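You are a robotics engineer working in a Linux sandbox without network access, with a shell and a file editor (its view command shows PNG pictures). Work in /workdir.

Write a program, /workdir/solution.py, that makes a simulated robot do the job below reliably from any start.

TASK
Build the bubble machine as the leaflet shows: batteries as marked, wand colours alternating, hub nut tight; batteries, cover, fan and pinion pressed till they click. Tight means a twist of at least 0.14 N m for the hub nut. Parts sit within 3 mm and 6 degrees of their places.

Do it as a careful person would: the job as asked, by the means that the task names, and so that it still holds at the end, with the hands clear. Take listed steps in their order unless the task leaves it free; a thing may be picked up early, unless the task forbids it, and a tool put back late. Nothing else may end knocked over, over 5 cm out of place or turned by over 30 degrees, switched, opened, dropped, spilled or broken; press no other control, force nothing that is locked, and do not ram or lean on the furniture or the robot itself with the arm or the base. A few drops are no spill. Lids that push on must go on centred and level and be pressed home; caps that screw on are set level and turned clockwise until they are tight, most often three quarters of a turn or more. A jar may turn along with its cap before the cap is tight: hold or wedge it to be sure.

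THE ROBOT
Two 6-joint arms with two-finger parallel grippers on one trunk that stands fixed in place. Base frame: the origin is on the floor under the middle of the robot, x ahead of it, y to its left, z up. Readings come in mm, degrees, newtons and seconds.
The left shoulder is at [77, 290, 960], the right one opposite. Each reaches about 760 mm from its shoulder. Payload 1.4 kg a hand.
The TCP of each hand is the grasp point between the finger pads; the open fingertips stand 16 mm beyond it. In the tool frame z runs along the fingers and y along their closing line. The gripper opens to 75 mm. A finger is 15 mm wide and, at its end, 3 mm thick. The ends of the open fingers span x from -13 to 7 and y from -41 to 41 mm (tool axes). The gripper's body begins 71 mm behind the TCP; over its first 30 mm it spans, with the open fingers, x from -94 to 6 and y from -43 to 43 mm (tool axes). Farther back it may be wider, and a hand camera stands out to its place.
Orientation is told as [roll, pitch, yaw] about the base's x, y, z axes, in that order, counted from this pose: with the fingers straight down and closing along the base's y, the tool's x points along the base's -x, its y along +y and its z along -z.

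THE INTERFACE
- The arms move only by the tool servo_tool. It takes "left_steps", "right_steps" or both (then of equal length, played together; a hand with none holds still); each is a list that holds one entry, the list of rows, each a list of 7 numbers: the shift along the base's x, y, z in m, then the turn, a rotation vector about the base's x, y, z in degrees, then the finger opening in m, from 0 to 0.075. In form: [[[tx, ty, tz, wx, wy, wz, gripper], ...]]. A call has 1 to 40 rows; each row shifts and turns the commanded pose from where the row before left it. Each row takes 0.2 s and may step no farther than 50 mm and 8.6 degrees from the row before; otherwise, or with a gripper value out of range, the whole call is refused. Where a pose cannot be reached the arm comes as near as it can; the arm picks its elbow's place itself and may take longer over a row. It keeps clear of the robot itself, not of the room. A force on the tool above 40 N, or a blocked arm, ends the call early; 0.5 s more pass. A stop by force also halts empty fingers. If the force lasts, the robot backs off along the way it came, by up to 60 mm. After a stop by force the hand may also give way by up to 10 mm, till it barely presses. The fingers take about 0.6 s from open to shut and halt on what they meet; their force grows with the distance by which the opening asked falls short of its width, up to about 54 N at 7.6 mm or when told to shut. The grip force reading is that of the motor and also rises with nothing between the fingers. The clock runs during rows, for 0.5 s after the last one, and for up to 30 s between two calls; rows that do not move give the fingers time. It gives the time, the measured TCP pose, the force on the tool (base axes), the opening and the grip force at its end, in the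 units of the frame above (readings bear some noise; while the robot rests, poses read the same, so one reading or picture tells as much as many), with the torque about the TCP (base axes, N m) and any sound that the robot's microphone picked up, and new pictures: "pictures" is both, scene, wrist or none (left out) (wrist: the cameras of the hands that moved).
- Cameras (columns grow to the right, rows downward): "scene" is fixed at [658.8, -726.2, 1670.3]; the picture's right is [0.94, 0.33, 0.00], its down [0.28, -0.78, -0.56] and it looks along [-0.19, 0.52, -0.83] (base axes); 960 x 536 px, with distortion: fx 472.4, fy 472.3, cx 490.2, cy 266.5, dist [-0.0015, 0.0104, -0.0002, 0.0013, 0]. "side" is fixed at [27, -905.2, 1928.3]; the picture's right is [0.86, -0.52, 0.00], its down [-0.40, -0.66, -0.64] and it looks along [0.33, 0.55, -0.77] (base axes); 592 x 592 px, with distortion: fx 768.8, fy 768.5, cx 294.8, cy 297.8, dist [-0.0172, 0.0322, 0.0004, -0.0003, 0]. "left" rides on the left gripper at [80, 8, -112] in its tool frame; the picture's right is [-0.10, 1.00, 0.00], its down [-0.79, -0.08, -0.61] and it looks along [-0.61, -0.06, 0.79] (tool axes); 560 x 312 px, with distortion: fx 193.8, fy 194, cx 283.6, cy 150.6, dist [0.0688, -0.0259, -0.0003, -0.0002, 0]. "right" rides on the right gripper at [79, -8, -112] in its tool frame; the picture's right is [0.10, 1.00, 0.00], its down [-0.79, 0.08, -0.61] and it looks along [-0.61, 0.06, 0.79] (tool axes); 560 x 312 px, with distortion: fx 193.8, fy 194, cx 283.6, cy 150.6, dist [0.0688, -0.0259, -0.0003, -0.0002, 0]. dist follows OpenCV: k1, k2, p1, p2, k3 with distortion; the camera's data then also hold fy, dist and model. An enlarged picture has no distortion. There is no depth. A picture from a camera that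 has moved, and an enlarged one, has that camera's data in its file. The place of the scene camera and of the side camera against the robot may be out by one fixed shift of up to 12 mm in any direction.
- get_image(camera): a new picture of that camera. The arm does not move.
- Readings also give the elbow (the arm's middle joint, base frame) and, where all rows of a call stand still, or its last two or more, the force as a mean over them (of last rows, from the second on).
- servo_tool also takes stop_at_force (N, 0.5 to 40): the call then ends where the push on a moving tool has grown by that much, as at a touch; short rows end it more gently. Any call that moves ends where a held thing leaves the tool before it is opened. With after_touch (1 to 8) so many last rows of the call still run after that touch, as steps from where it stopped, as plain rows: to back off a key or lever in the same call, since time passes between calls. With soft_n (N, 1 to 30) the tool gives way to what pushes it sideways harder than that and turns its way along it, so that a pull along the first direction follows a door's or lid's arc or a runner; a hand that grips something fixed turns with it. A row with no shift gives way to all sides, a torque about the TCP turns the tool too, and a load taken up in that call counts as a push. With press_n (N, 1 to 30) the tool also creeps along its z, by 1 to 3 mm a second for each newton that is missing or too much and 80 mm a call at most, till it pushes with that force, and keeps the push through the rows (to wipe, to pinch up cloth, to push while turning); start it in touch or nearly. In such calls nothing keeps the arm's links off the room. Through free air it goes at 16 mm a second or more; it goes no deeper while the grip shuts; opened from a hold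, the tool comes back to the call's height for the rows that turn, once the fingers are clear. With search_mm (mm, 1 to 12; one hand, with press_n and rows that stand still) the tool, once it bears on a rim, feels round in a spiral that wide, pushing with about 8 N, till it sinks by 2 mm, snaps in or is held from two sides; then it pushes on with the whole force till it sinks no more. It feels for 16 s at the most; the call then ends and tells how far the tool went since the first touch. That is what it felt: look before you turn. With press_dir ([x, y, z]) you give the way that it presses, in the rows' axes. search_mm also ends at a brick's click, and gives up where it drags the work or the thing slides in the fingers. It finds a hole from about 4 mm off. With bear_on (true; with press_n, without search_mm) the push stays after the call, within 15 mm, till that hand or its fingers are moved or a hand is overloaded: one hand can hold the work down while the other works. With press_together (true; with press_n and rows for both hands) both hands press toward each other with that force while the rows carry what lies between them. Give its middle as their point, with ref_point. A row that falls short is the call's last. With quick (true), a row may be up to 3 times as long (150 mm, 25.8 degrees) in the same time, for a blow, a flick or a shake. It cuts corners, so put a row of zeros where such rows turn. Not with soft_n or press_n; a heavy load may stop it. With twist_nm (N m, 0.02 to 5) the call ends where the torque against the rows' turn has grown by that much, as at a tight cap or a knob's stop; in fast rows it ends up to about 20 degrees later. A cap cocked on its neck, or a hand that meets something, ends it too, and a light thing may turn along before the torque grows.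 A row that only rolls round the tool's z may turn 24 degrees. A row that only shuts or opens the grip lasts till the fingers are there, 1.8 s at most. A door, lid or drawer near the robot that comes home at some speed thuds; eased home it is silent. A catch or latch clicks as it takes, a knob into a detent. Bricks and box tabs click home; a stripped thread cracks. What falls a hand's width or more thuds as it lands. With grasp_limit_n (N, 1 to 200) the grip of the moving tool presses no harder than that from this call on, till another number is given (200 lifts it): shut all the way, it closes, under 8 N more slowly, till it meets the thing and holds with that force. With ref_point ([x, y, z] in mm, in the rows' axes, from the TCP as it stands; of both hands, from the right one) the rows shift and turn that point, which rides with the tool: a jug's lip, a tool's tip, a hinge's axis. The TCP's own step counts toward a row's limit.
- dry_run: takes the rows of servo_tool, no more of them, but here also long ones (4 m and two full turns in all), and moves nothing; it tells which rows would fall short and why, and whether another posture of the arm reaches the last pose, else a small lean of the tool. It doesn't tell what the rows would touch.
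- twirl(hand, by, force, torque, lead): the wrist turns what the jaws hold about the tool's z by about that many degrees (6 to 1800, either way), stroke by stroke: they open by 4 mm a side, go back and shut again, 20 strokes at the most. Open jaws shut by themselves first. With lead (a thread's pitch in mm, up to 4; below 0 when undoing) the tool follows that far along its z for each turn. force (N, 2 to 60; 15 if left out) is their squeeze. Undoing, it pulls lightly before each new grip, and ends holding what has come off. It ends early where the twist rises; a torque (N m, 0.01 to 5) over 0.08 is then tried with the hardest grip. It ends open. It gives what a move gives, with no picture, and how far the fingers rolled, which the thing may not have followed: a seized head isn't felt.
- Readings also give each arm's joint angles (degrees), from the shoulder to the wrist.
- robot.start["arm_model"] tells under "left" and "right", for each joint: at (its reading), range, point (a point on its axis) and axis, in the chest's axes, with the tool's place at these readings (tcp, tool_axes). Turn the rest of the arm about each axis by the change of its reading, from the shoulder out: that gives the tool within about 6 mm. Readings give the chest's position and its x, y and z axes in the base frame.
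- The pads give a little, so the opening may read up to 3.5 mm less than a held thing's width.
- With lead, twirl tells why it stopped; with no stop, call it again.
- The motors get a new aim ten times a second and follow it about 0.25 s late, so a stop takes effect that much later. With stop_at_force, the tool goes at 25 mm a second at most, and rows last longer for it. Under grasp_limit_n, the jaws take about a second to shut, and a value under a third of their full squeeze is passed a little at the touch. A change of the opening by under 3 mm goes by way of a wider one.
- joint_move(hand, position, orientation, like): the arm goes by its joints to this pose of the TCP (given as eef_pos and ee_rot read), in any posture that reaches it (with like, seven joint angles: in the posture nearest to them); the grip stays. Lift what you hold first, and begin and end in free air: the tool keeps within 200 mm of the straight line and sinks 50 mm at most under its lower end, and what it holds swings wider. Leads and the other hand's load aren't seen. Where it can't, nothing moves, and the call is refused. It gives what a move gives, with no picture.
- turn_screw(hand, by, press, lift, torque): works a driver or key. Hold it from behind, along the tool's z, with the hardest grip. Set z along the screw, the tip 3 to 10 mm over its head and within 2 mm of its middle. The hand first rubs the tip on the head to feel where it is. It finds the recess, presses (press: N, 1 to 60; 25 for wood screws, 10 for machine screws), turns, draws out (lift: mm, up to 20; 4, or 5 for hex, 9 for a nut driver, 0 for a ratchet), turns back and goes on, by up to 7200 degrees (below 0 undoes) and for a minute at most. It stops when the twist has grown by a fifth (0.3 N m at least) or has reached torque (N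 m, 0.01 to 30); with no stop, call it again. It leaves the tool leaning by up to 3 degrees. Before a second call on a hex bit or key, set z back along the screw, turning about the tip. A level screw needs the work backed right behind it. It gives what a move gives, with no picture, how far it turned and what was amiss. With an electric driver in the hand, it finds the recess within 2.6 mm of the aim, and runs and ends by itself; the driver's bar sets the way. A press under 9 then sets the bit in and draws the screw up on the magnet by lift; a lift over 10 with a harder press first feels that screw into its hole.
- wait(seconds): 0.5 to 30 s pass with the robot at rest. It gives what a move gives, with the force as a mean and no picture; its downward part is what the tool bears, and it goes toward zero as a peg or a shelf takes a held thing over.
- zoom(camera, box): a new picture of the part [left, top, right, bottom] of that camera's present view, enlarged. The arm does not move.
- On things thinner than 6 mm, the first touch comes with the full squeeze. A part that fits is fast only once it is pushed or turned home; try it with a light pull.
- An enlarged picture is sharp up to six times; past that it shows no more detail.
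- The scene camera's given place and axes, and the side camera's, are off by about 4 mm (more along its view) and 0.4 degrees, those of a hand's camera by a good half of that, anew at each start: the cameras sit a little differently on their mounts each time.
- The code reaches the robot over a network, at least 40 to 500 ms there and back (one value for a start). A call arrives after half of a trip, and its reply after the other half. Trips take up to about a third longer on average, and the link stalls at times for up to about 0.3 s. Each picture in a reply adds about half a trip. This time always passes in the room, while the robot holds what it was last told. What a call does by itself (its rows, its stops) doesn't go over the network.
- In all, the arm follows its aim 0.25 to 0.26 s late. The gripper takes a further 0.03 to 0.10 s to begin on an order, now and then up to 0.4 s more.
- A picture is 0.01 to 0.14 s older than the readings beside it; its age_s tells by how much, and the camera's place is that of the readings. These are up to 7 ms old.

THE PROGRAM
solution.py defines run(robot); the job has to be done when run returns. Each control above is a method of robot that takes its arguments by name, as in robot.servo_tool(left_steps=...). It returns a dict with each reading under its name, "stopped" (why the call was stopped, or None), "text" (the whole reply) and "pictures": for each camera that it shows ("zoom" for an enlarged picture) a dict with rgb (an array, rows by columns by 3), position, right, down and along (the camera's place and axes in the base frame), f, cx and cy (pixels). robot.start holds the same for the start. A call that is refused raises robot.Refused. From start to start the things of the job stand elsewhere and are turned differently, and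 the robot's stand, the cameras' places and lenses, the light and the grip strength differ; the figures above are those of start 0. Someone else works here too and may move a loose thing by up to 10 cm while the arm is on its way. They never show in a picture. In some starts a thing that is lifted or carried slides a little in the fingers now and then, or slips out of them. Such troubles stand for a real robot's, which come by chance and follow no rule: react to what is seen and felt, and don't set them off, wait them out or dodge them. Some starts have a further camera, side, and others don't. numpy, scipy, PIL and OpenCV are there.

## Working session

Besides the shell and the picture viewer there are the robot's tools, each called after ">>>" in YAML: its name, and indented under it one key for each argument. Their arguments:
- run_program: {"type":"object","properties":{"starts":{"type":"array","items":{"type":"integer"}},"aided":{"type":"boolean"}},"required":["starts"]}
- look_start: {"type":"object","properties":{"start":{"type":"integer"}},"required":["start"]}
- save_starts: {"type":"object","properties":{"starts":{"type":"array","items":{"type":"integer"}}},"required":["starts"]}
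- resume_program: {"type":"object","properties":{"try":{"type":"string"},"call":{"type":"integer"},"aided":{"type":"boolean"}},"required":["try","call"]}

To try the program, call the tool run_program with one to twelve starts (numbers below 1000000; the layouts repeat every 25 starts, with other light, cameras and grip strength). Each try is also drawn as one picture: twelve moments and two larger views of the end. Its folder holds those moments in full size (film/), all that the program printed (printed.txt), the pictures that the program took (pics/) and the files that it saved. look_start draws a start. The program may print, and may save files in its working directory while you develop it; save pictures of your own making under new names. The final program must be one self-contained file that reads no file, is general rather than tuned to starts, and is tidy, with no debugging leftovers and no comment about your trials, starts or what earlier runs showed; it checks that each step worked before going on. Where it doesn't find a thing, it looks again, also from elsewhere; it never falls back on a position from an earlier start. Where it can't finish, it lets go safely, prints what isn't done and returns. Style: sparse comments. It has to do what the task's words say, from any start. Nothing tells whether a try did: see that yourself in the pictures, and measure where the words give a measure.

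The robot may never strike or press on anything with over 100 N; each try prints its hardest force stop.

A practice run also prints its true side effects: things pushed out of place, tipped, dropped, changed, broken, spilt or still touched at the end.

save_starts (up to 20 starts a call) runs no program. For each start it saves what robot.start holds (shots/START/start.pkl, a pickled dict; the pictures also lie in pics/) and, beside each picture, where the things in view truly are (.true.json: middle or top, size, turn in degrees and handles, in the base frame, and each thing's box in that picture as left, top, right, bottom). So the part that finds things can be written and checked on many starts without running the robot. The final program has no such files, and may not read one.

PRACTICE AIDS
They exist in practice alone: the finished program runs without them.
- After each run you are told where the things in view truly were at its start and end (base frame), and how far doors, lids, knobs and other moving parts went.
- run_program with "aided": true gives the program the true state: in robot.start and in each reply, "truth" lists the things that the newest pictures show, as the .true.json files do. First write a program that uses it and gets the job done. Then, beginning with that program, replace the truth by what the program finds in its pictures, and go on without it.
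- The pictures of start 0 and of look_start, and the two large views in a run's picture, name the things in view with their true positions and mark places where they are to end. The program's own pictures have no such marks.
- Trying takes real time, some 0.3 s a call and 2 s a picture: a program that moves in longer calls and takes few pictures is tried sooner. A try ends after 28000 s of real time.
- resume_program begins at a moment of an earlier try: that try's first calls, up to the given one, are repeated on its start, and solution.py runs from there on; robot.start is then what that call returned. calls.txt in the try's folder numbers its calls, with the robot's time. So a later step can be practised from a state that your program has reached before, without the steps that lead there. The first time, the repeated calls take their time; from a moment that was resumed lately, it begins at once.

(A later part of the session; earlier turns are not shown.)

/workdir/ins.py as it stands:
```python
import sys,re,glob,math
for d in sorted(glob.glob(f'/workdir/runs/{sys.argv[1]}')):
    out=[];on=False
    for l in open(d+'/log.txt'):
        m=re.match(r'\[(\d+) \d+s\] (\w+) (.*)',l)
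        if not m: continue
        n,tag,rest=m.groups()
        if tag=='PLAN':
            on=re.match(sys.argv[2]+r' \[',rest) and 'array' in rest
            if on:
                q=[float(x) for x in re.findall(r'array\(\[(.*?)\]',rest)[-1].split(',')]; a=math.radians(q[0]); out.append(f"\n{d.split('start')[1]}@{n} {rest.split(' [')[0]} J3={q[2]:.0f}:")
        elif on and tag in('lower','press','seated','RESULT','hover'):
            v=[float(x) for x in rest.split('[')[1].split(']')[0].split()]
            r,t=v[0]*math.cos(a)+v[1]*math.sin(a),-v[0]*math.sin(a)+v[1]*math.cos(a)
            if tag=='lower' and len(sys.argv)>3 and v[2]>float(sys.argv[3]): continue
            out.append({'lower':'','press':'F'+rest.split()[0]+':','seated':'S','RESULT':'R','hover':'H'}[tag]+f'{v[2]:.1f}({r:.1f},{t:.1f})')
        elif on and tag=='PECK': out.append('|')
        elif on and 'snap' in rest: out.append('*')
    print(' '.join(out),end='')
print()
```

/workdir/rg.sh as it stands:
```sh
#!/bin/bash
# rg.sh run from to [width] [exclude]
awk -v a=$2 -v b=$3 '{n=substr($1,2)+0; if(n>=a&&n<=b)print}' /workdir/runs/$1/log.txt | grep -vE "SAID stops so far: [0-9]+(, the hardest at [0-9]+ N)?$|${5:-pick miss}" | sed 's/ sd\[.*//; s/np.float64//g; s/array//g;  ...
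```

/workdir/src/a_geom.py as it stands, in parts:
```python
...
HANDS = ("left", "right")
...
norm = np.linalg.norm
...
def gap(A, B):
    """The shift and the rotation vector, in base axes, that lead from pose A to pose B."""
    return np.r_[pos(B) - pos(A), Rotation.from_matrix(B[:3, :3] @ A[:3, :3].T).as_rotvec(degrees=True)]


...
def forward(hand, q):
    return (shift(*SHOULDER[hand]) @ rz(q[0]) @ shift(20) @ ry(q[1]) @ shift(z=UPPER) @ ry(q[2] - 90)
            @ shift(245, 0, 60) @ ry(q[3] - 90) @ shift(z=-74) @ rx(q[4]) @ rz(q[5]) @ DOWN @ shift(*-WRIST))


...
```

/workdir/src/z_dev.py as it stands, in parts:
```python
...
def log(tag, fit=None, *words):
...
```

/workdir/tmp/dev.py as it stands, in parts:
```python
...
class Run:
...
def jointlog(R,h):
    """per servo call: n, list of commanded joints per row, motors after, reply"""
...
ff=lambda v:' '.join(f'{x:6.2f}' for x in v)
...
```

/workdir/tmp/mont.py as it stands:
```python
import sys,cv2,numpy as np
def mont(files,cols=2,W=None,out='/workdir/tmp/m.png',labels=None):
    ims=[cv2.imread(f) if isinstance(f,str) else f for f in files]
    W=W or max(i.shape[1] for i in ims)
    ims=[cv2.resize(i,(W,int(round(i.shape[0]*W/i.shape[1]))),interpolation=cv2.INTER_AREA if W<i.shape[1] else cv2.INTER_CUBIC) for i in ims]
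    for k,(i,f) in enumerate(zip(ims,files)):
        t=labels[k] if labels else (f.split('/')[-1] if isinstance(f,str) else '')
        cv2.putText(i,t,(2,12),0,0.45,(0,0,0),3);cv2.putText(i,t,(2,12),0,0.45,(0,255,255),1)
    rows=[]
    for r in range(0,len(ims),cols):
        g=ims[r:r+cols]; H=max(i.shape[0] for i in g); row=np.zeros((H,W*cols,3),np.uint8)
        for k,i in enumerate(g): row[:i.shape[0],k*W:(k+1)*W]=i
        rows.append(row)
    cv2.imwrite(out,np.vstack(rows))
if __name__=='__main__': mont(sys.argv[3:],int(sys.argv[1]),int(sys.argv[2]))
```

View /workdir/tmp/m.png

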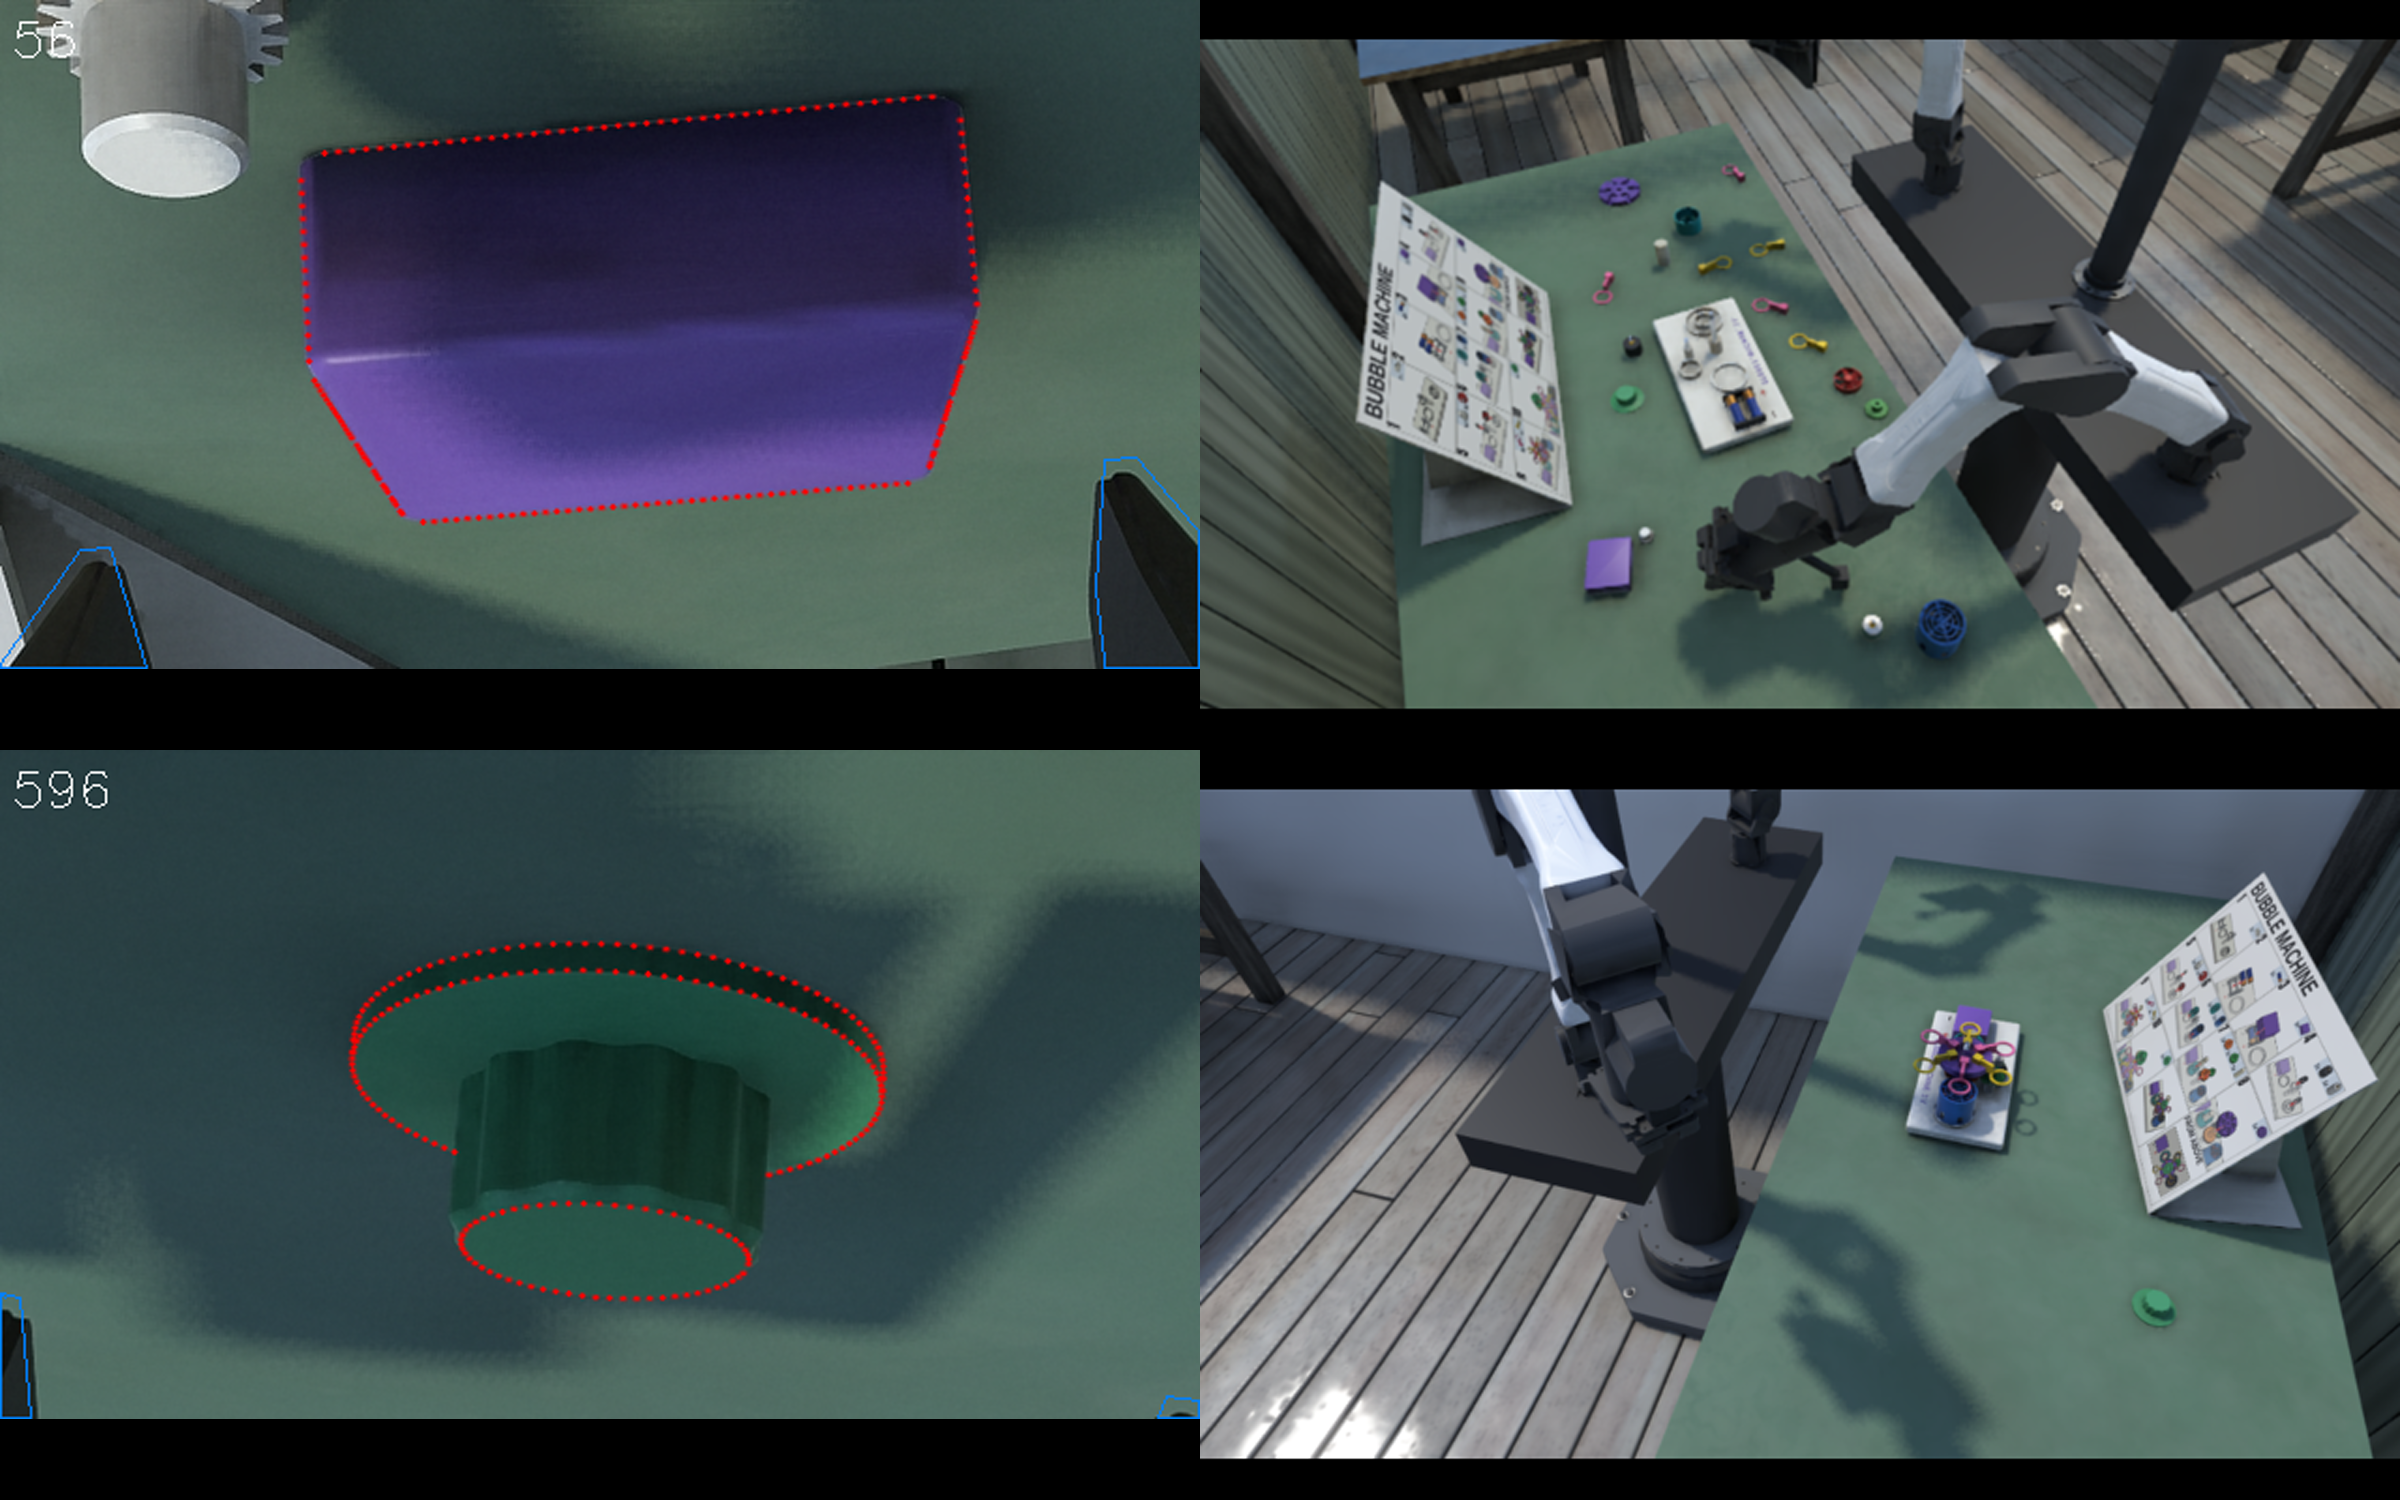

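```bash
cd /workdir/tmp && cat > j2.py <<'E'
from dev import *
big=[]
for d in glob.glob('/workdir/runs/02[01]_*'):
    R=Run(d.split('/')[-1]); shown=0
    for h in HANDS:
        for k,Q,m,r in jointlog(R,h):
            blk=r['stopped'] and 'blocked' in r['stopped']
            if r['stopped'] and not blk or 'out of reach' in r['text']: continue
            row=int(r['stopped'].split('row ')[1].split()[0])-1 if blk else -1
            g=gap(forward(h,m),forward(h,Q[row]))
            if blk and shown<3: shown+=1; print('BLOCK',d[-10:],k,row+1,len(Q),ff(Q[row]-m),f'{norm(g[:3]):.0f} {norm(g[3:]):.1f}',r[h+'_ft_force'])
            elif not blk and d.split('/')[-1]<'021_start11' : big.append((norm(g[:3]),norm(g[3:]),d[-10:],k,ff(Q[row]-m)))
for b in sorted(big)[-3:]+sorted(big,key=lambda b:b[1])[-3:]: print(f'{b[0]:.0f} {b[1]:.1f}',*b[2:])
E
python j2.py; cd ..; grep -h "out of reach" runs/021_*/log.txt | cut -c1-260 | head -5; ./rg.sh 021_start11 1170 1181 150 'base|wheel'
```

```text
BLOCK 20_start11 295 5 5  -0.24   7.12   4.52  10.46   3.28   0.17 147 22.4 [-0.9, 0.8, 0.8]
BLOCK 020_start5 501 4 4   0.15   2.21   2.75   8.20   0.64  -0.20 76 13.2 [0.2, -0.2, -1.6]
BLOCK 020_start3 276 5 5   0.22   5.40   3.87  10.43   0.27  -0.09 116 19.7 [-0.2, -1.0, -0.7]
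BLOCK 20_start18 269 5 5  -0.28   5.99   3.75  14.94  -0.56   0.03 148 24.7 [-0.6, 1.0, 1.6]
BLOCK 021_start7 985 4 4  -0.13   3.12   2.06   5.83  -0.80   1.21 81 11.1 [1.4, -0.5, 0.1]
BLOCK 021_start7 995 4 4  -0.18   3.21   1.73   6.13  -1.03   1.15 80 11.1 [1.7, -0.4, -0.1]
BLOCK 021_start7 1005 4 4  -0.19   3.26   1.79   6.55  -0.95   1.29 83 11.7 [1.1, 0.3, -0.3]
155 23.9 020_start8 761   0.15  11.54   4.12   7.96  -0.88   1.21
155 23.9 020_start8 501   0.31  11.69   3.96   7.92  -0.96   1.33
156 23.8 020_start8 250   0.10  11.57   4.29   7.50  -1.83   1.50
155 23.9 020_start8 501   0.31  11.69   3.96   7.92  -0.96   1.33
155 23.9 020_start8 761   0.15  11.54   4.12   7.96  -0.88   1.21
155 24.1 020_start8 751   0.16  11.78   3.75   8.18  -0.92   1.29
[1179 1785s] SAID left hand out of reach, approached as far as the arm can: row 1 (row 1: joint 4 at its end (1 is at the shoulder); short by 5.0 mm and 1.0 degrees)
[1282 2008s] SAID left hand out of reach, approached as far as the arm can: row 1 (row 1: joint 4 at its end (1 is at the shoulder); short by 5.0 mm and 1.0 degrees)
[1392 2244s] SAID left hand out of reach, approached as far as the arm can: row 1 (row 1: joint 4 at its end (1 is at the shoulder); short by 5.0 mm and 1.0 degrees)
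[1230 2036s] SAID left hand out of reach, approached as far as the arm can: row 1 (row 1: joint 4 at its end (1 is at the shoulder); short by 10.0 mm and 3.0 degrees)
[1383 2368s] SAID left hand out of reach, approached as far as the arm can: row 1 (row 1: joint 4 at its end (1 is at the shoulder); short by 7.0 mm and 2.0 degrees)
1176 locate right 3 #637 0.40 n919 d[-3.1 0.7 7.0 -0.5 -1.8 -0.16]
1176 locate right 1 #639 0.33 n3511 d[1.2 -0.9 -0.8 0.3 0.4 0.26]
1176 locate right 9 #640 0.37 n3466 d[3.4 -0.3 -1.0 0.1 1.7 0.17]
1177 locate left 3 #641 0.36 n1681 d[-1.4 2.1 -2.7 0.0 0.1 0.08]
1177 locate left 9 #642 0.36 n1680 d[-1.4 2.1 -2.8 0.0 0.1 0.08]
1177 free #643 0.62 n422 d[0.2 -0.0 0.9 -0.7 0.8 -1.56]
1177 RESULT hub nut [0.3 -0.9 0.9 -0.7 0.8 -0. ] #644 0.38 n356 d[0.3 -0.9 0. 0. 0. -0. ]
1179 SAID left hand out of reach, approached as far as the arm can: row 1 (row 1: joint 4 at its end (1 is at the shoulder); short by 5.0 mm and 1.0 d
1180 SETBACK the arm cannot go there
```

```bash
cd /workdir/tmp && cat > j3.py <<'E'
from dev import *
rows=[]
for d in glob.glob('/workdir/runs/02[01]_*'):
    R=Run(d.split('/')[-1])
    for h in HANDS:
        pm=pq=None
        for k,Q,m,r in jointlog(R,h):
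            if 'out of reach' in r['text']: break
            blk=bool(r['stopped'] and 'blocked' in r['stopped'])
            if pm is not None and (blk or not r['stopped']):
                g=gap(forward(h,m),forward(h,Q[-1])); g0=gap(forward(h,pm),forward(h,pq)); mv=gap(forward(h,pm),forward(h,m))
                if norm(g[:3])>60: rows.append((blk,norm(g[:3]),norm(g0[:3]),norm(mv[:3]),norm(g[3:]),len(Q),norm(r[h+'_ft_force']),m[2],d[-10:],k))
            pm,pq=m,(m if r['stopped'] else Q[-1])
def p(r): print(int(r[0]),'gap %.0f before %.0f moved %.1f rot %.1f rows %d F %.0f J3 %.0f'%r[1:8],*r[8:])
for r in [r for r in rows if r[0]][:7]: p(r)
ok=[r for r in rows if not r[0]]; print(len(ok))
for r in sorted(ok,key=lambda r:r[2]-r[1])[:12]: p(r)
print()
for r in sorted([r for r in ok if 'start8' not in r[8]],key=lambda r:-r[1])[:8]: p(r)
E
python j3.py
```

```text
1 gap 147 before 98 moved 6.6 rot 22.4 rows 5 F 1 J3 52 20_start11 295
1 gap 76 before 42 moved 23.5 rot 13.2 rows 4 F 2 J3 50 020_start5 501
1 gap 116 before 80 moved 12.3 rot 19.7 rows 5 F 1 J3 63 020_start3 276
1 gap 148 before 102 moved 10.6 rot 24.7 rows 5 F 2 J3 55 20_start18 269
1 gap 81 before 7 moved 4.4 rot 11.1 rows 4 F 1 J3 48 021_start7 985
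1 gap 80 before 8 moved 4.2 rot 11.1 rows 4 F 2 J3 54 021_start7 995
1 gap 83 before 9 moved 4.9 rot 11.7 rows 4 F 1 J3 52 021_start7 1005
52
0 gap 82 before 12 moved 6.5 rot 10.8 rows 4 F 8 J3 36 020_start5 645
0 gap 71 before 5 moved 7.2 rot 9.8 rows 4 F 5 J3 48 21_start19 204
0 gap 71 before 6 moved 2.4 rot 9.8 rows 4 F 7 J3 54 021_start5 447
0 gap 73 before 7 moved 6.6 rot 10.3 rows 4 F 5 J3 61 021_start9 1352
0 gap 72 before 8 moved 7.5 rot 9.9 rows 4 F 5 J3 53 21_start19 264
0 gap 71 before 7 moved 8.2 rot 10.6 rows 4 F 5 J3 54 21_start19 240
0 gap 73 before 9 moved 5.0 rot 11.0 rows 4 F 6 J3 51 21_start19 288
0 gap 69 before 5 moved 3.7 rot 9.5 rows 4 F 6 J3 54 020_start2 71
0 gap 71 before 8 moved 7.6 rot 9.5 rows 4 F 7 J3 51 21_start19 228
0 gap 70 before 7 moved 7.4 rot 10.6 rows 4 F 5 J3 51 21_start19 276
0 gap 70 before 8 moved 6.7 rot 9.5 rows 4 F 5 J3 56 21_start19 180
0 gap 68 before 7 moved 8.5 rot 9.5 rows 4 F 5 J3 51 21_start19 216

0 gap 102 before 58 moved 2.4 rot 15.1 rows 4 F 10 J3 54 20_start18 268
0 gap 98 before 56 moved 2.2 rot 14.7 rows 4 F 11 J3 53 20_start11 294
0 gap 89 before 84 moved 4.6 rot 12.8 rows 3 F 19 J3 70 21_start11 123
0 gap 84 before 72 moved 7.2 rot 11.3 rows 3 F 21 J3 76 021_start3 127
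0 gap 84 before 66 moved 2.9 rot 11.9 rows 3 F 19 J3 70 21_start11 122
0 gap 82 before 12 moved 6.5 rot 10.8 rows 4 F 8 J3 36 020_start5 645
0 gap 80 before 48 moved 1.8 rot 12.1 rows 4 F 11 J3 63 020_start3 275
0 gap 80 before 46 moved 9.8 rot 12.9 rows 4 F 9 J3 70 020_start2 542
```

```bash
cd /workdir && for r in 020_start2 020_start5 020_start17 021_start7 021_start13 021_start16 021_start9; do echo $r; grep -E "DRAG|pulled" runs/$r/log.txt | head -4 | sed 's/  */ /g' | cut -c1-150; done; python ins.py '021_*' 'battery' -9 | grep F15 | cut -c1-200
```

```text
020_start2
[65 98s] DRAG yellow wand [-31.14 76.55 54.06 -7.53 4.38 -60.2 ] [-74.52 66.69 0. ] [41.3 4.49 4.78]
[72 133s] pulled [-74.12 57.27 0.99 -1.2 -0.64 -1.58] [ 4.83 -3.96 2.15]
[77 152s] DRAG yellow wand [-30.42 63.43 77.05 -11.36 4.43 -59.55] [-36.33 103.83 0. ] [39.99 4.54 4.3 ]
[84 187s] pulled [-39.76 86.02 -3.19 -2.12 0.08 -2.96] [ 1.72 -3.17 2.44]
020_start5
[640 1035s] DRAG wand hub [-12.29 84.2 44.75 -11.06 -4.22 64.4 ] [-105.86 29.89 0. ] [-16.83 14.16 14.15]
[646 1063s] pulled [-107.73 30.72 -4.1 1.11 -0.78 0.36] [ 2.08 -0.9 3.15]
[920 1514s] DRAG pink wand [ 29.08 39.93 104.72 18.55 0.51 4.06] [-93.41 -58.08 0. ] [38.03 -4.27 2.92]
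[927 1539s] DRAG pink wand [ 26.39 38.44 104.76 19.97 0.6 4.04] [-95.97 -53.76 0. ] [ 0.66 5.46 18.16]
020_start17
[698 1163s] DRAG yellow wand [-13.1 68.09 61.86 -3.06 -0.26 -0.01] [-107.29 24.26 0. ] [38.96 2.94 5.35]
[704 1184s] pulled [-108.14 24.14 -7.1 0.26 0.67 -0.12] [ 3.82 -0.59 1.66]
021_start7
[857 1334s] DRAG yellow wand [ 8.79 59.42 74.81 9.83 -2.1 -2.46] [-109.17 -13.46 0. ] [37.06 2.61 4.33]
[864 1358s] pulled [-102.47 -13.89 0.49 -0.22 -1.24 0.01] [2.93 0.15 2.13]
[978 1532s] DRAG hub nut [ -8.91 79.47 53.7 -15.64 2.5 -65.5 ] [-109.29 12.51 0. ] [ 1.57 -4.1 22.18]
[988 1559s] DRAG hub nut [ -8.83 80.03 52.08 -14.18 1.9 -64.81] [-109.27 12.61 0. ] [-4.25 -6.09 22.18]
021_start13
[61 91s] DRAG yellow wand [10.81 64.73 69.53 -2.98 -1.38 0.95] [-108.45 -18.37 0. ] [37.74 -1.23 5.35]
[68 120s] pulled [-106.11 -19.07 -1.27 0.12 -0.28 -0.18] [2.45 0.45 2.72]
021_start16
[285 494s] DRAG fan [-9.73 74.69 48.72 -2.26 0.35 0.38] [-99.55 46.8 0. ] [ 2.74 -0.7 18.68]
[293 523s] pulled [-100.94 42.93 -7.76 -0.33 -0.06 -0.5 ] [ 2.36 -0.93 2.65]
021_start9
[1059 1270s] DRAG wand hub [-4.91 76.68 46.86 1.58 3.87 5. ] [-91.52 61.02 0. ] [ 1.64 -2.1 14.7 ]
[1067 1294s] pulled [-92.2 56.16 -2.56 -0.2 -0.13 -0.74] [ 2.95 -0.55 3.12]
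[1345 1631s] DRAG yellow wand [ -9.31 75.98 61.59 -22.2 0.03 67.57] [-107.53 23.19 0. ] [ 2.29 4.16 20.18]
[1353 1662s] pulled [-107.77 23.33 -1.71 0.2 -0.32 0.3 ] [ 2.38 -0.82 2.66]
11@90 battery J3=69: F3:10.2(-0.8,0.3) F6:9.5(-1.4,0.6) F10:1.2(-1.7,-0.8) F15:-0.9(-1.7,-0.8) F20:-3.7(-2.2,-1.3) * F25:-8.3(-2.5,-1.3) R0.1(-0.4,0.0)
3@92 battery J3=76: F3:10.2(-1.7,-0.2) F6:7.7(-1.9,-0.4) F10:1.9(-1.9,-1.0) F15:-0.5(-1.7,-1.9) F20:-3.3(-2.0,-2.8) * F25:-10.5(-2.6,-2.8) R-0.2(0.1,0.2)
```

```bash
cd /workdir && ./rg.sh 021_start11 90 124 130 'locate|base|free|measure|pick miss|slid'; ./rg.sh 021_start3 116 129 130 'locate|base|free|measure|pick miss|slid'; python ins.py '021_*' 'battery' -9 | cut -c1-120 | sed -n 2,9p
```

```text
90 RESULT battery [-0.0 -0.2 0.0 -0.5 0.2 0. ] #38 0.72 n247 d[-0.0 -0.2 0. -0. -0. 0. ]
90 PLAN battery [('left', 14, (8.0), ([-47., 30., 119., 18., -11., -46.]), ([-39., 54., 69., 45., -12., -52.]))]
103 gripped 13.0 14 [0.4 -0.7 -0.38]
106 in hand battery #46 0.59 n212 d[-1.0 -0.3 4.9 0.0 -1.1 -0.01]
111 in hand battery #49 0.52 n336 d[1.5 0.1 -3.1 0.1 1.9 0.78]
111 aim [-0.0 3.6 27.4 2.1 0.3 -0.6] [-0.2 0.4 0.11]
113 in hand battery #51 0.56 n199 d[-0.7 -0.1 1.4 0.0 -1.2 -0.17]
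114 lower 0 [0.2 0.8 15.1 -0.1 -0.2 0.2] [-2.3 1.6 0. ]
115 lower 0 [-0.3 0.8 11.0 0.0 0.0 0.0] [-0.7 2. 1.6]
116 lower 0 [-0.1 0.6 11.2 0.0 0.0 0.0] [1.8 -0.8 1.4]
117 lower 0 [-0.0 0.6 10.8 0.0 -0.0 0.1 ] [2. -0.9 5.1]
118 press 3 [-0.4 0.7 10.2 0.0 0.0 0.1] [0.3 -0.2 5.96]
119 press 6 [-0.7 1.3 9.5 0.2 0.0 0.0] [-1.1 0.4 6.88]
120 press 10 [-1.8 0.4 1.2 0.0 0.4 -0.4] [-0.2 -0.3 7.28]
121 press 15 [-1.8 0.4 -0.9 0.0 0.4 -0.3] [-0.4 0.0 13.44]
122 press 20 [-2.5 0.4 -3.6 -0.0 0.5 -0.2] [0. -0.3 18.63]
123 SAID heard: snap
123 press 25 [-2.7 0.6 -8.2 -0.0 0.5 -0.2] [-0.1 0.1 19.5 ]
116 in hand battery #51 0.64 n192 d[-0.7 -0.0 1.4 -0.0 -1.7 -0.14]
117 lower 0 [-0.2 1.9 18.4 0.0 -0.1 0.0] [-0.3 0.8 0.6]
118 lower 0 [-1.5 0.2 12.7 -0.0 0.0 -0.2 ] [0.2 -0.7 0.5]
119 lower 0 [-1.0 0.6 11.6 0.0 0.1 -0.1 ] [0. 0.1 0.5]
120 lower 0 [-0.9 1.1 11.1 0.1 0.0 -0.0] [1.2 -1.2 4.9]
121 lower 0 [-1.1 0.6 10.7 0.2 -0.0 -0.1 ] [-1.2 0.7 4.7]
122 press 3 [-1.5 0.8 10.1 0.2 0.0 -0.0] [-1.4 0.0 4.6 ]
123 press 6 [-1.7 0.7 7.6 0.2 0.1 0.0] [-0.8 -0.5 5.75]
124 press 10 [-2.1 0.2 1.9 0.1 0.3 -0.2] [-0.3 -0.5 7.45]
125 press 15 [-2.4 -0.5 -0.5 -0.4 0.7 0.0] [-1.2 0.7 13.41]
126 press 20 [-3.2 -1.1 -3.2 -0.4 0.9 -0.2] [-0.4 0.8 18.08]
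127 SAID heard: snap
127 press 25 [-3.7 -0.7 -10.5 -0.5 0.7 0.0] [0.5 0.2 21.06]
1@47 battery J3=81: F3:4.6(-0.4,-0.1) F6:2.8(-1.0,-0.2) * F10:-1.8(-1.6,-0.7) R-0.1(0.1,-0.2) 
1@81 battery J3=74: F3:2.3(-0.2,-0.7) F6:2.0(-0.4,-0.7) * F10:-2.8(-0.8,-1.2) R-0.1(-0.1,0.1)
10@54 battery J3=75: F3:4.1(-1.0,-0.2) F6:2.6(-1.5,-0.2) * F10:-2.9(-1.7,-0.2) R0.2(0.1,-0.0) 
10@88 battery J3=72: F3:4.5(-0.5,0.2) F6:2.9(-1.1,0.3) * F10:-2.3(-1.8,0.2) R0.1(0.1,0.2)
11@54 battery J3=76: F3:3.0(-0.8,-0.5) F6:1.3(-1.2,-0.9) * F10:-3.5(-2.0,-1.1) R0.1(0.1,-0.2) 
11@90 battery J3=69: F3:10.2(-0.8,0.3) F6:9.5(-1.4,0.6) F10:1.2(-1.7,-0.8) F15:-0.9(-1.7,-0.8) F20:-3.7(-2.2,-1.3) * F25
13@99 battery J3=62: F3:3.5(-0.1,0.1) F6:2.3(-0.7,-0.8) * F10:-2.6(-1.7,-0.3) R-0.1(0.1,0.1) 
13@133 battery J3=68: F3:3.7(-0.7,-0.9) F6:2.7(-0.8,-0.8) * F10:-2.4(-1.5,-1.1) R-0.2(-0.0,0.1)
```

```bash
cd /workdir && cat > tmp/b1.py <<'E'
import re,glob
out=[]
for d in sorted(glob.glob('/workdir/runs/02[01]_*')):
    if d.endswith('020_start8'): continue
    on=False
    for l in open(d+'/log.txt'):
        m=re.match(r'\[(\d+) \d+s\] (\w+) (.*)',l)
        if not m: continue
        n,tag,rest=m.groups()
        if tag=='PLAN': on=rest.startswith('battery'); tr=[]
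        elif on and tag in('lower','press'):
            tr.append([tag]+[float(x) for x in rest.split('[')[1].split(']')[0].split()][:3])
        elif on and tag in('PECK','RESULT') and tr:
            a=[t for t in tr if t[3]<14]; p=[t for t in tr if t[0]=='press'][0]
            out.append((a[0][2] if a else p[2],a[0][1] if a else p[1],p[3])); tr=[]
print(' '.join(f"y{y:.1f},x{x:.1f}:{'STALL%.0f'%p if p>6 else 'ok'}" for y,x,p in sorted(out)))
E
python tmp/b1.py; grep -B3 "sits badly" runs/021_*/log.txt | grep "in hand" | cut -c1-150 | sed 's/  */ /g'; grep -h -B14 "sits badly" runs/021_*/log.txt | grep -c gripped;  grep -h -B30 "sits badly" runs/021_*/log.txt | grep PLAN | sed 's/  */ /g;s/array//g;s/np.float64//'| cut -c1-150
```

```text
y-1.9,x-3.0:ok y-1.8,x-3.3:ok y-0.9,x-2.2:ok y-0.9,x0.4:ok y-0.7,x-0.5:ok y-0.6,x-1.0:ok y-0.4,x0.3:ok y-0.4,x-1.6:ok y-0.4,x1.2:ok y-0.3,x-0.7:ok y-0.2,x-0.3:ok y-0.2,x-0.2:ok y-0.1,x-0.5:ok y-0.1,x0.5:ok y-0.0,x0.1:ok y-0.0,x-0.2:ok y0.0,x-0.2:ok y0.1,x-0.4:ok y0.2,x-0.7:ok y0.2,x-0.0:ok y0.2,x-1.6:STALL10 y0.3,x-0.2:ok y0.3,x-1.4:ok y0.3,x-0.4:ok y0.4,x-0.3:ok y0.4,x0.3:ok y0.5,x-1.3:ok y0.5,x-1.2:ok y0.5,x-0.3:ok y0.6,x-1.2:ok y0.7,x-1.5:ok y0.7,x-1.4:ok y0.7,x-0.8:ok y0.7,x-0.9:ok y0.8,x-1.1:ok y0.8,x-0.3:STALL10 y0.9,x-1.1:ok y0.9,x-0.3:ok y1.0,x-0.6:STALL12 y1.4,x-1.6:ok y2.0,x-2.0:STALL12 y2.2,x0.6:STALL9
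runs/021_start10/log.txt-[579 1090s] in hand yellow wand #296 score 0.56 n255 d[ 0.04 0. -1.04 -0.62 0.74 -0.51] sd[0.44 0.06 0.76 0.34 0.25 0.18]
runs/021_start10/log.txt-[759 1381s] in hand pink wand #421 score 0.67 n190 d[ 0.28 -0.05 -1.59 -0.36 1.2 -0.18] sd[0.33 0.07 0.62 0.32 0.25 0.2 ]
runs/021_start10/log.txt-[785 1424s] in hand pink wand #432 score 0.65 n192 d[ 0.24 -0.05 -1.53 -0.34 1.15 -0.16] sd[0.33 0.08 0.63 0.33 0.26 0.21]
runs/021_start11/log.txt-[652 875s] in hand pink wand #365 score 0.70 n187 d[-1.01 0.05 -1.31 -0.12 -0.02 0.06] sd[0.33 0.08 0.59 0.32 0.22 0.21]
runs/021_start4/log.txt-[635 1094s] in hand pink wand #342 score 0.67 n198 d[-0.34 -0.01 -0.76 -0.02 0.91 -0.1 ] sd[0.32 0.07 0.6 0.32 0.27 0.2 ]
runs/021_start8/log.txt-[791 1103s] in hand pink wand #471 score 0.62 n178 d[-0.59 0.45 -1.4 -0.73 2.09 -1.06] sd[0.31 0.07 0.57 0.38 0.38 0.22]
runs/021_start9/log.txt-[1231 1497s] in hand pink wand #796 score 0.67 n181 d[-1.17 0.06 -1.63 -0.14 0.04 -0.11] sd[0.31 0.08 0.58 0.34 0.28 0.21]
runs/021_start9/log.txt-[1258 1528s] in hand pink wand #807 score 0.67 n175 d[-0.77 -0.06 -2.68 -0.38 1.26 -0.17] sd[0.31 0.08 0.61 0.35 0.28 0.22]
8
[565 1055s] PLAN yellow wand [('right', 12, (11.8), ([ 6., 22., 131., 22., 13., 76.]), ([ 13., 38., 85., 47., -4., -44.]))]
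[744 1342s] PLAN pink wand [('right', 5, (13.2), ([ 5., 65., 52., 44., 2., -7.]), ([17., 38., 85., 39., 7., 12.]))]
[771 1400s] PLAN pink wand [('right', 5, (12.4), ([-16., 38., 105., 20., 7., 14.]), ([17., 38., 85., 39., 7., 12.]))]
[637 842s] PLAN pink wand [('right', 5, (13.2), ([-51., 46., 91., 28., 12., 26.]), ([22., 42., 79., 41., 4., 5.]))]
[619 1061s] PLAN pink wand [('right', 5, (12.6), ([-53., 42., 96., 22., -2., -13.]), ([ 7., 33., 92., 37., -8., -38.]))]
[775 1073s] PLAN pink wand [('right', 5, (17.2), ([ 5., 63., 56., 57., -18., -87.]), ([28., 55., 54., 59., 20., 58.]))]
[1215 1461s] PLAN pink wand [('right', 5, (13.2), ([-47., 47., 89., 37., -8., -50.]), ([22., 46., 72., 48., 5., 8.]))]
[1244 1512s] PLAN pink wand [('right', 5, (12.7), ([-7., 41., 99., 25., 5., 10.]), ([22., 45., 73., 47., 5., 8.]))]
```

```bash
cd /workdir && ./rg.sh 021_start4 523 539 130 'base|free|RESULT|locate'; ./rg.sh 021_start11 759 771 130 'base|free|RESULT|wheel|locate left'; ./rg.sh 021_start16 311 327 130 'base|free|RESULT|wheel';  ./rg.sh 021_start5 150 158 130 'base|wheel'
```

```text
523 PLAN wand hub [('right', 29, (10.7), ([-25., 71., 49., 15., -3., -6.]), ([13., 12., 134., -10., -8., -12.]))]
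527 measure wand hub #276 0.63 n465 d[-0.2 0.1 0.2 -0.1 0.1 -0.11]
527 pick miss [-0.3 -4.3 -86.3 ] [-2.1 0.7 -0.28]
529 measure wand hub #277 0.61 n582 d[-1.5 1.1 -0.7 -0.1 -0.5 0.07]
529 pick miss [0.3 0.8 -7.9] [0. 0.3 0.6]
531 measure wand hub #278 0.60 n553 d[0.0 0.4 1.2 0.0 -0.0 0.03]
531 pick miss [1.4 0.3 0.8] [1.8 -1.1 -1.2]
532 pick miss [0.9 -0.0 1.6] [1.4 -1. -1.6]
533 pick miss [-0. 0.4 0.5] [4.8 -3.1 -1.6]
534 measure wand hub #279 0.60 n547 d[0.4 -0.3 1.1 -0.0 -0.0 -0.02]
534 pick miss [0.4 0.0 1.7] [4.8 -3.1 -1.6]
535 pick miss [1.4 -0.5 -1.1] [2.9 -1.3 -0.4]
536 pick miss [-2.5 1.2 -2.3] [-3.4 1.3 -0.2]
537 pick miss [-0.2 0.2 -0.6] [-3. 1.4 0.2]
538 gripped 0.0 29 [-1.3 0.9 0.33]
538 SETBACK the grip missed
759 PLAN yellow wand [('right', 5, (14.6), ([17., 18., 141., 23., 7., 80.]), ([23., 45., 74., 65., -3., -112.]))]
762 locate right 4 #449 0.38 n1433 d[-0.5 -1.7 -0.9 0.6 0.3 0.53]
762 locate right 9 #450 0.37 n1429 d[-0.5 -1.7 -0.9 0.6 0.3 0.53]
763 measure yellow wand #451 0.73 n368 d[0.1 0.2 -0.4 0.3 0.2 -0.14]
763 pick miss [-0.3 -2.7 -105.0] [0.9 0.6 -0.47]
765 measure yellow wand #452 0.70 n392 d[-0.2 0.0 -0.6 0. 0.2 -0.23]
765 pick miss [-0.3 0.0 -13.5] [-0.2 0.4 0.2]
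767 measure yellow wand #453 0.70 n403 d[-0.0 0.0 -0. 0.1 -0.3 0.06]
767 pick miss [0.9 0.6 -2.0] [-0.4 -0.1 0.3]
768 pick miss [0.2 -0.0 0.4] [0.8 -0.1 1.4]
769 measure yellow wand #454 0.72 n402 d[-0.0 0.0 -0.2 0.0 -0.1 0.03]
769 pick miss [0.2 0.0 0.2] [0.8 -0.1 1.4]
770 gripped 10.8 5 [-0.4 -0.3 2.56]
770 SETBACK the grip missed
311 PLAN fan [('left', 44, (8.7), ([-7., 66., 53., 28., -1., -2.]), ([-41., 22., 136., -10., -9., -16.])), ('right', 44, (15.2), (
313 locate left 4 #150 0.44 n686 d[-0.9 0.8 -3.5 0.4 0.5 0.06]
314 measure fan #151 0.80 n283 d[-0.2 0.1 0.2 -0.0 -0.4 -0. ]
314 pick miss [-3.2 1.4 -66.8] [-3.3 0.3 0.42]
316 measure fan #152 0.77 n283 d[0.1 -0.1 -0.2 -0.1 -0.1 -0. ]
316 pick miss [-0.4 0.5 -17.1] [-0.5 -0.1 0.2]
318 measure fan #153 0.76 n283 d[0.1 -0. 0.4 0.0 -0.0 -0. ]
318 pick miss [0.7 0.2 -3.5] [-2.5 0.3 1.1]
319 pick miss [0.9 -0.3 -2.2] [-1.9 0.8 -0.3]
320 pick miss [-0.7 -0.0 -0.4] [-3.7 0.1 0.4]
321 measure fan #154 0.77 n283 d[-0.3 0.0 -0.4 0. 0.0 0. ]
321 pick miss [-1.0 -0.0 -0.8] [-3.7 0.1 0.4]
322 pick miss [-0.8 0.0 -1.3] [-0.7 0.4 -0.1]
323 pick miss [4.0 -0.3 4.9] [-3.4 1. 0.1]
324 pick miss [-1.7 0.4 -2.6] [-1.3 0.2 -0.1]
325 pick miss [0.4 0.1 2.0] [0.6 1.2 0.9]
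326 pick miss [1.6 -0.0 2.2] [2.8 -0.1 -1.3]
327 SETBACK the hand does not get to it
152 locate left 1 #69 0.28 n1321 d[-0.8 1. -0.0 -0.5 -0.1 0.03]
152 locate left 9 #70 0.28 n1315 d[-1.3 0.8 -0.2 -0.6 -0.3 0.16]
153 locate right 1 #71 0.34 n959 d[-0.0 -0.3 -0.4 0.1 -0.0 -0.08]
153 locate right 9 #72 0.34 n960 d[-0.0 -0.7 -0.5 0.2 -0.0 -0.03]
153 free #73 0.60 n223 d[1.3 0.3 0.9 -0.5 1.4 -1. ]
153 RESULT cover [1.3 0.1 0.9 -0.5 1.4 -1.2] #74 0.39 n165 d[1.3 0.1 0. 0. -0. -1.21]
158 locate left 3 #75 0.20 n1639 d[1.7 1.1 0.8 0.7 0.2 -0.2 ]
158 locate left 9 #76 0.20 n1640 d[1.7 1.2 0.8 0.7 0.2 -0.24]
158 SETBACK the machine is not where it was
```

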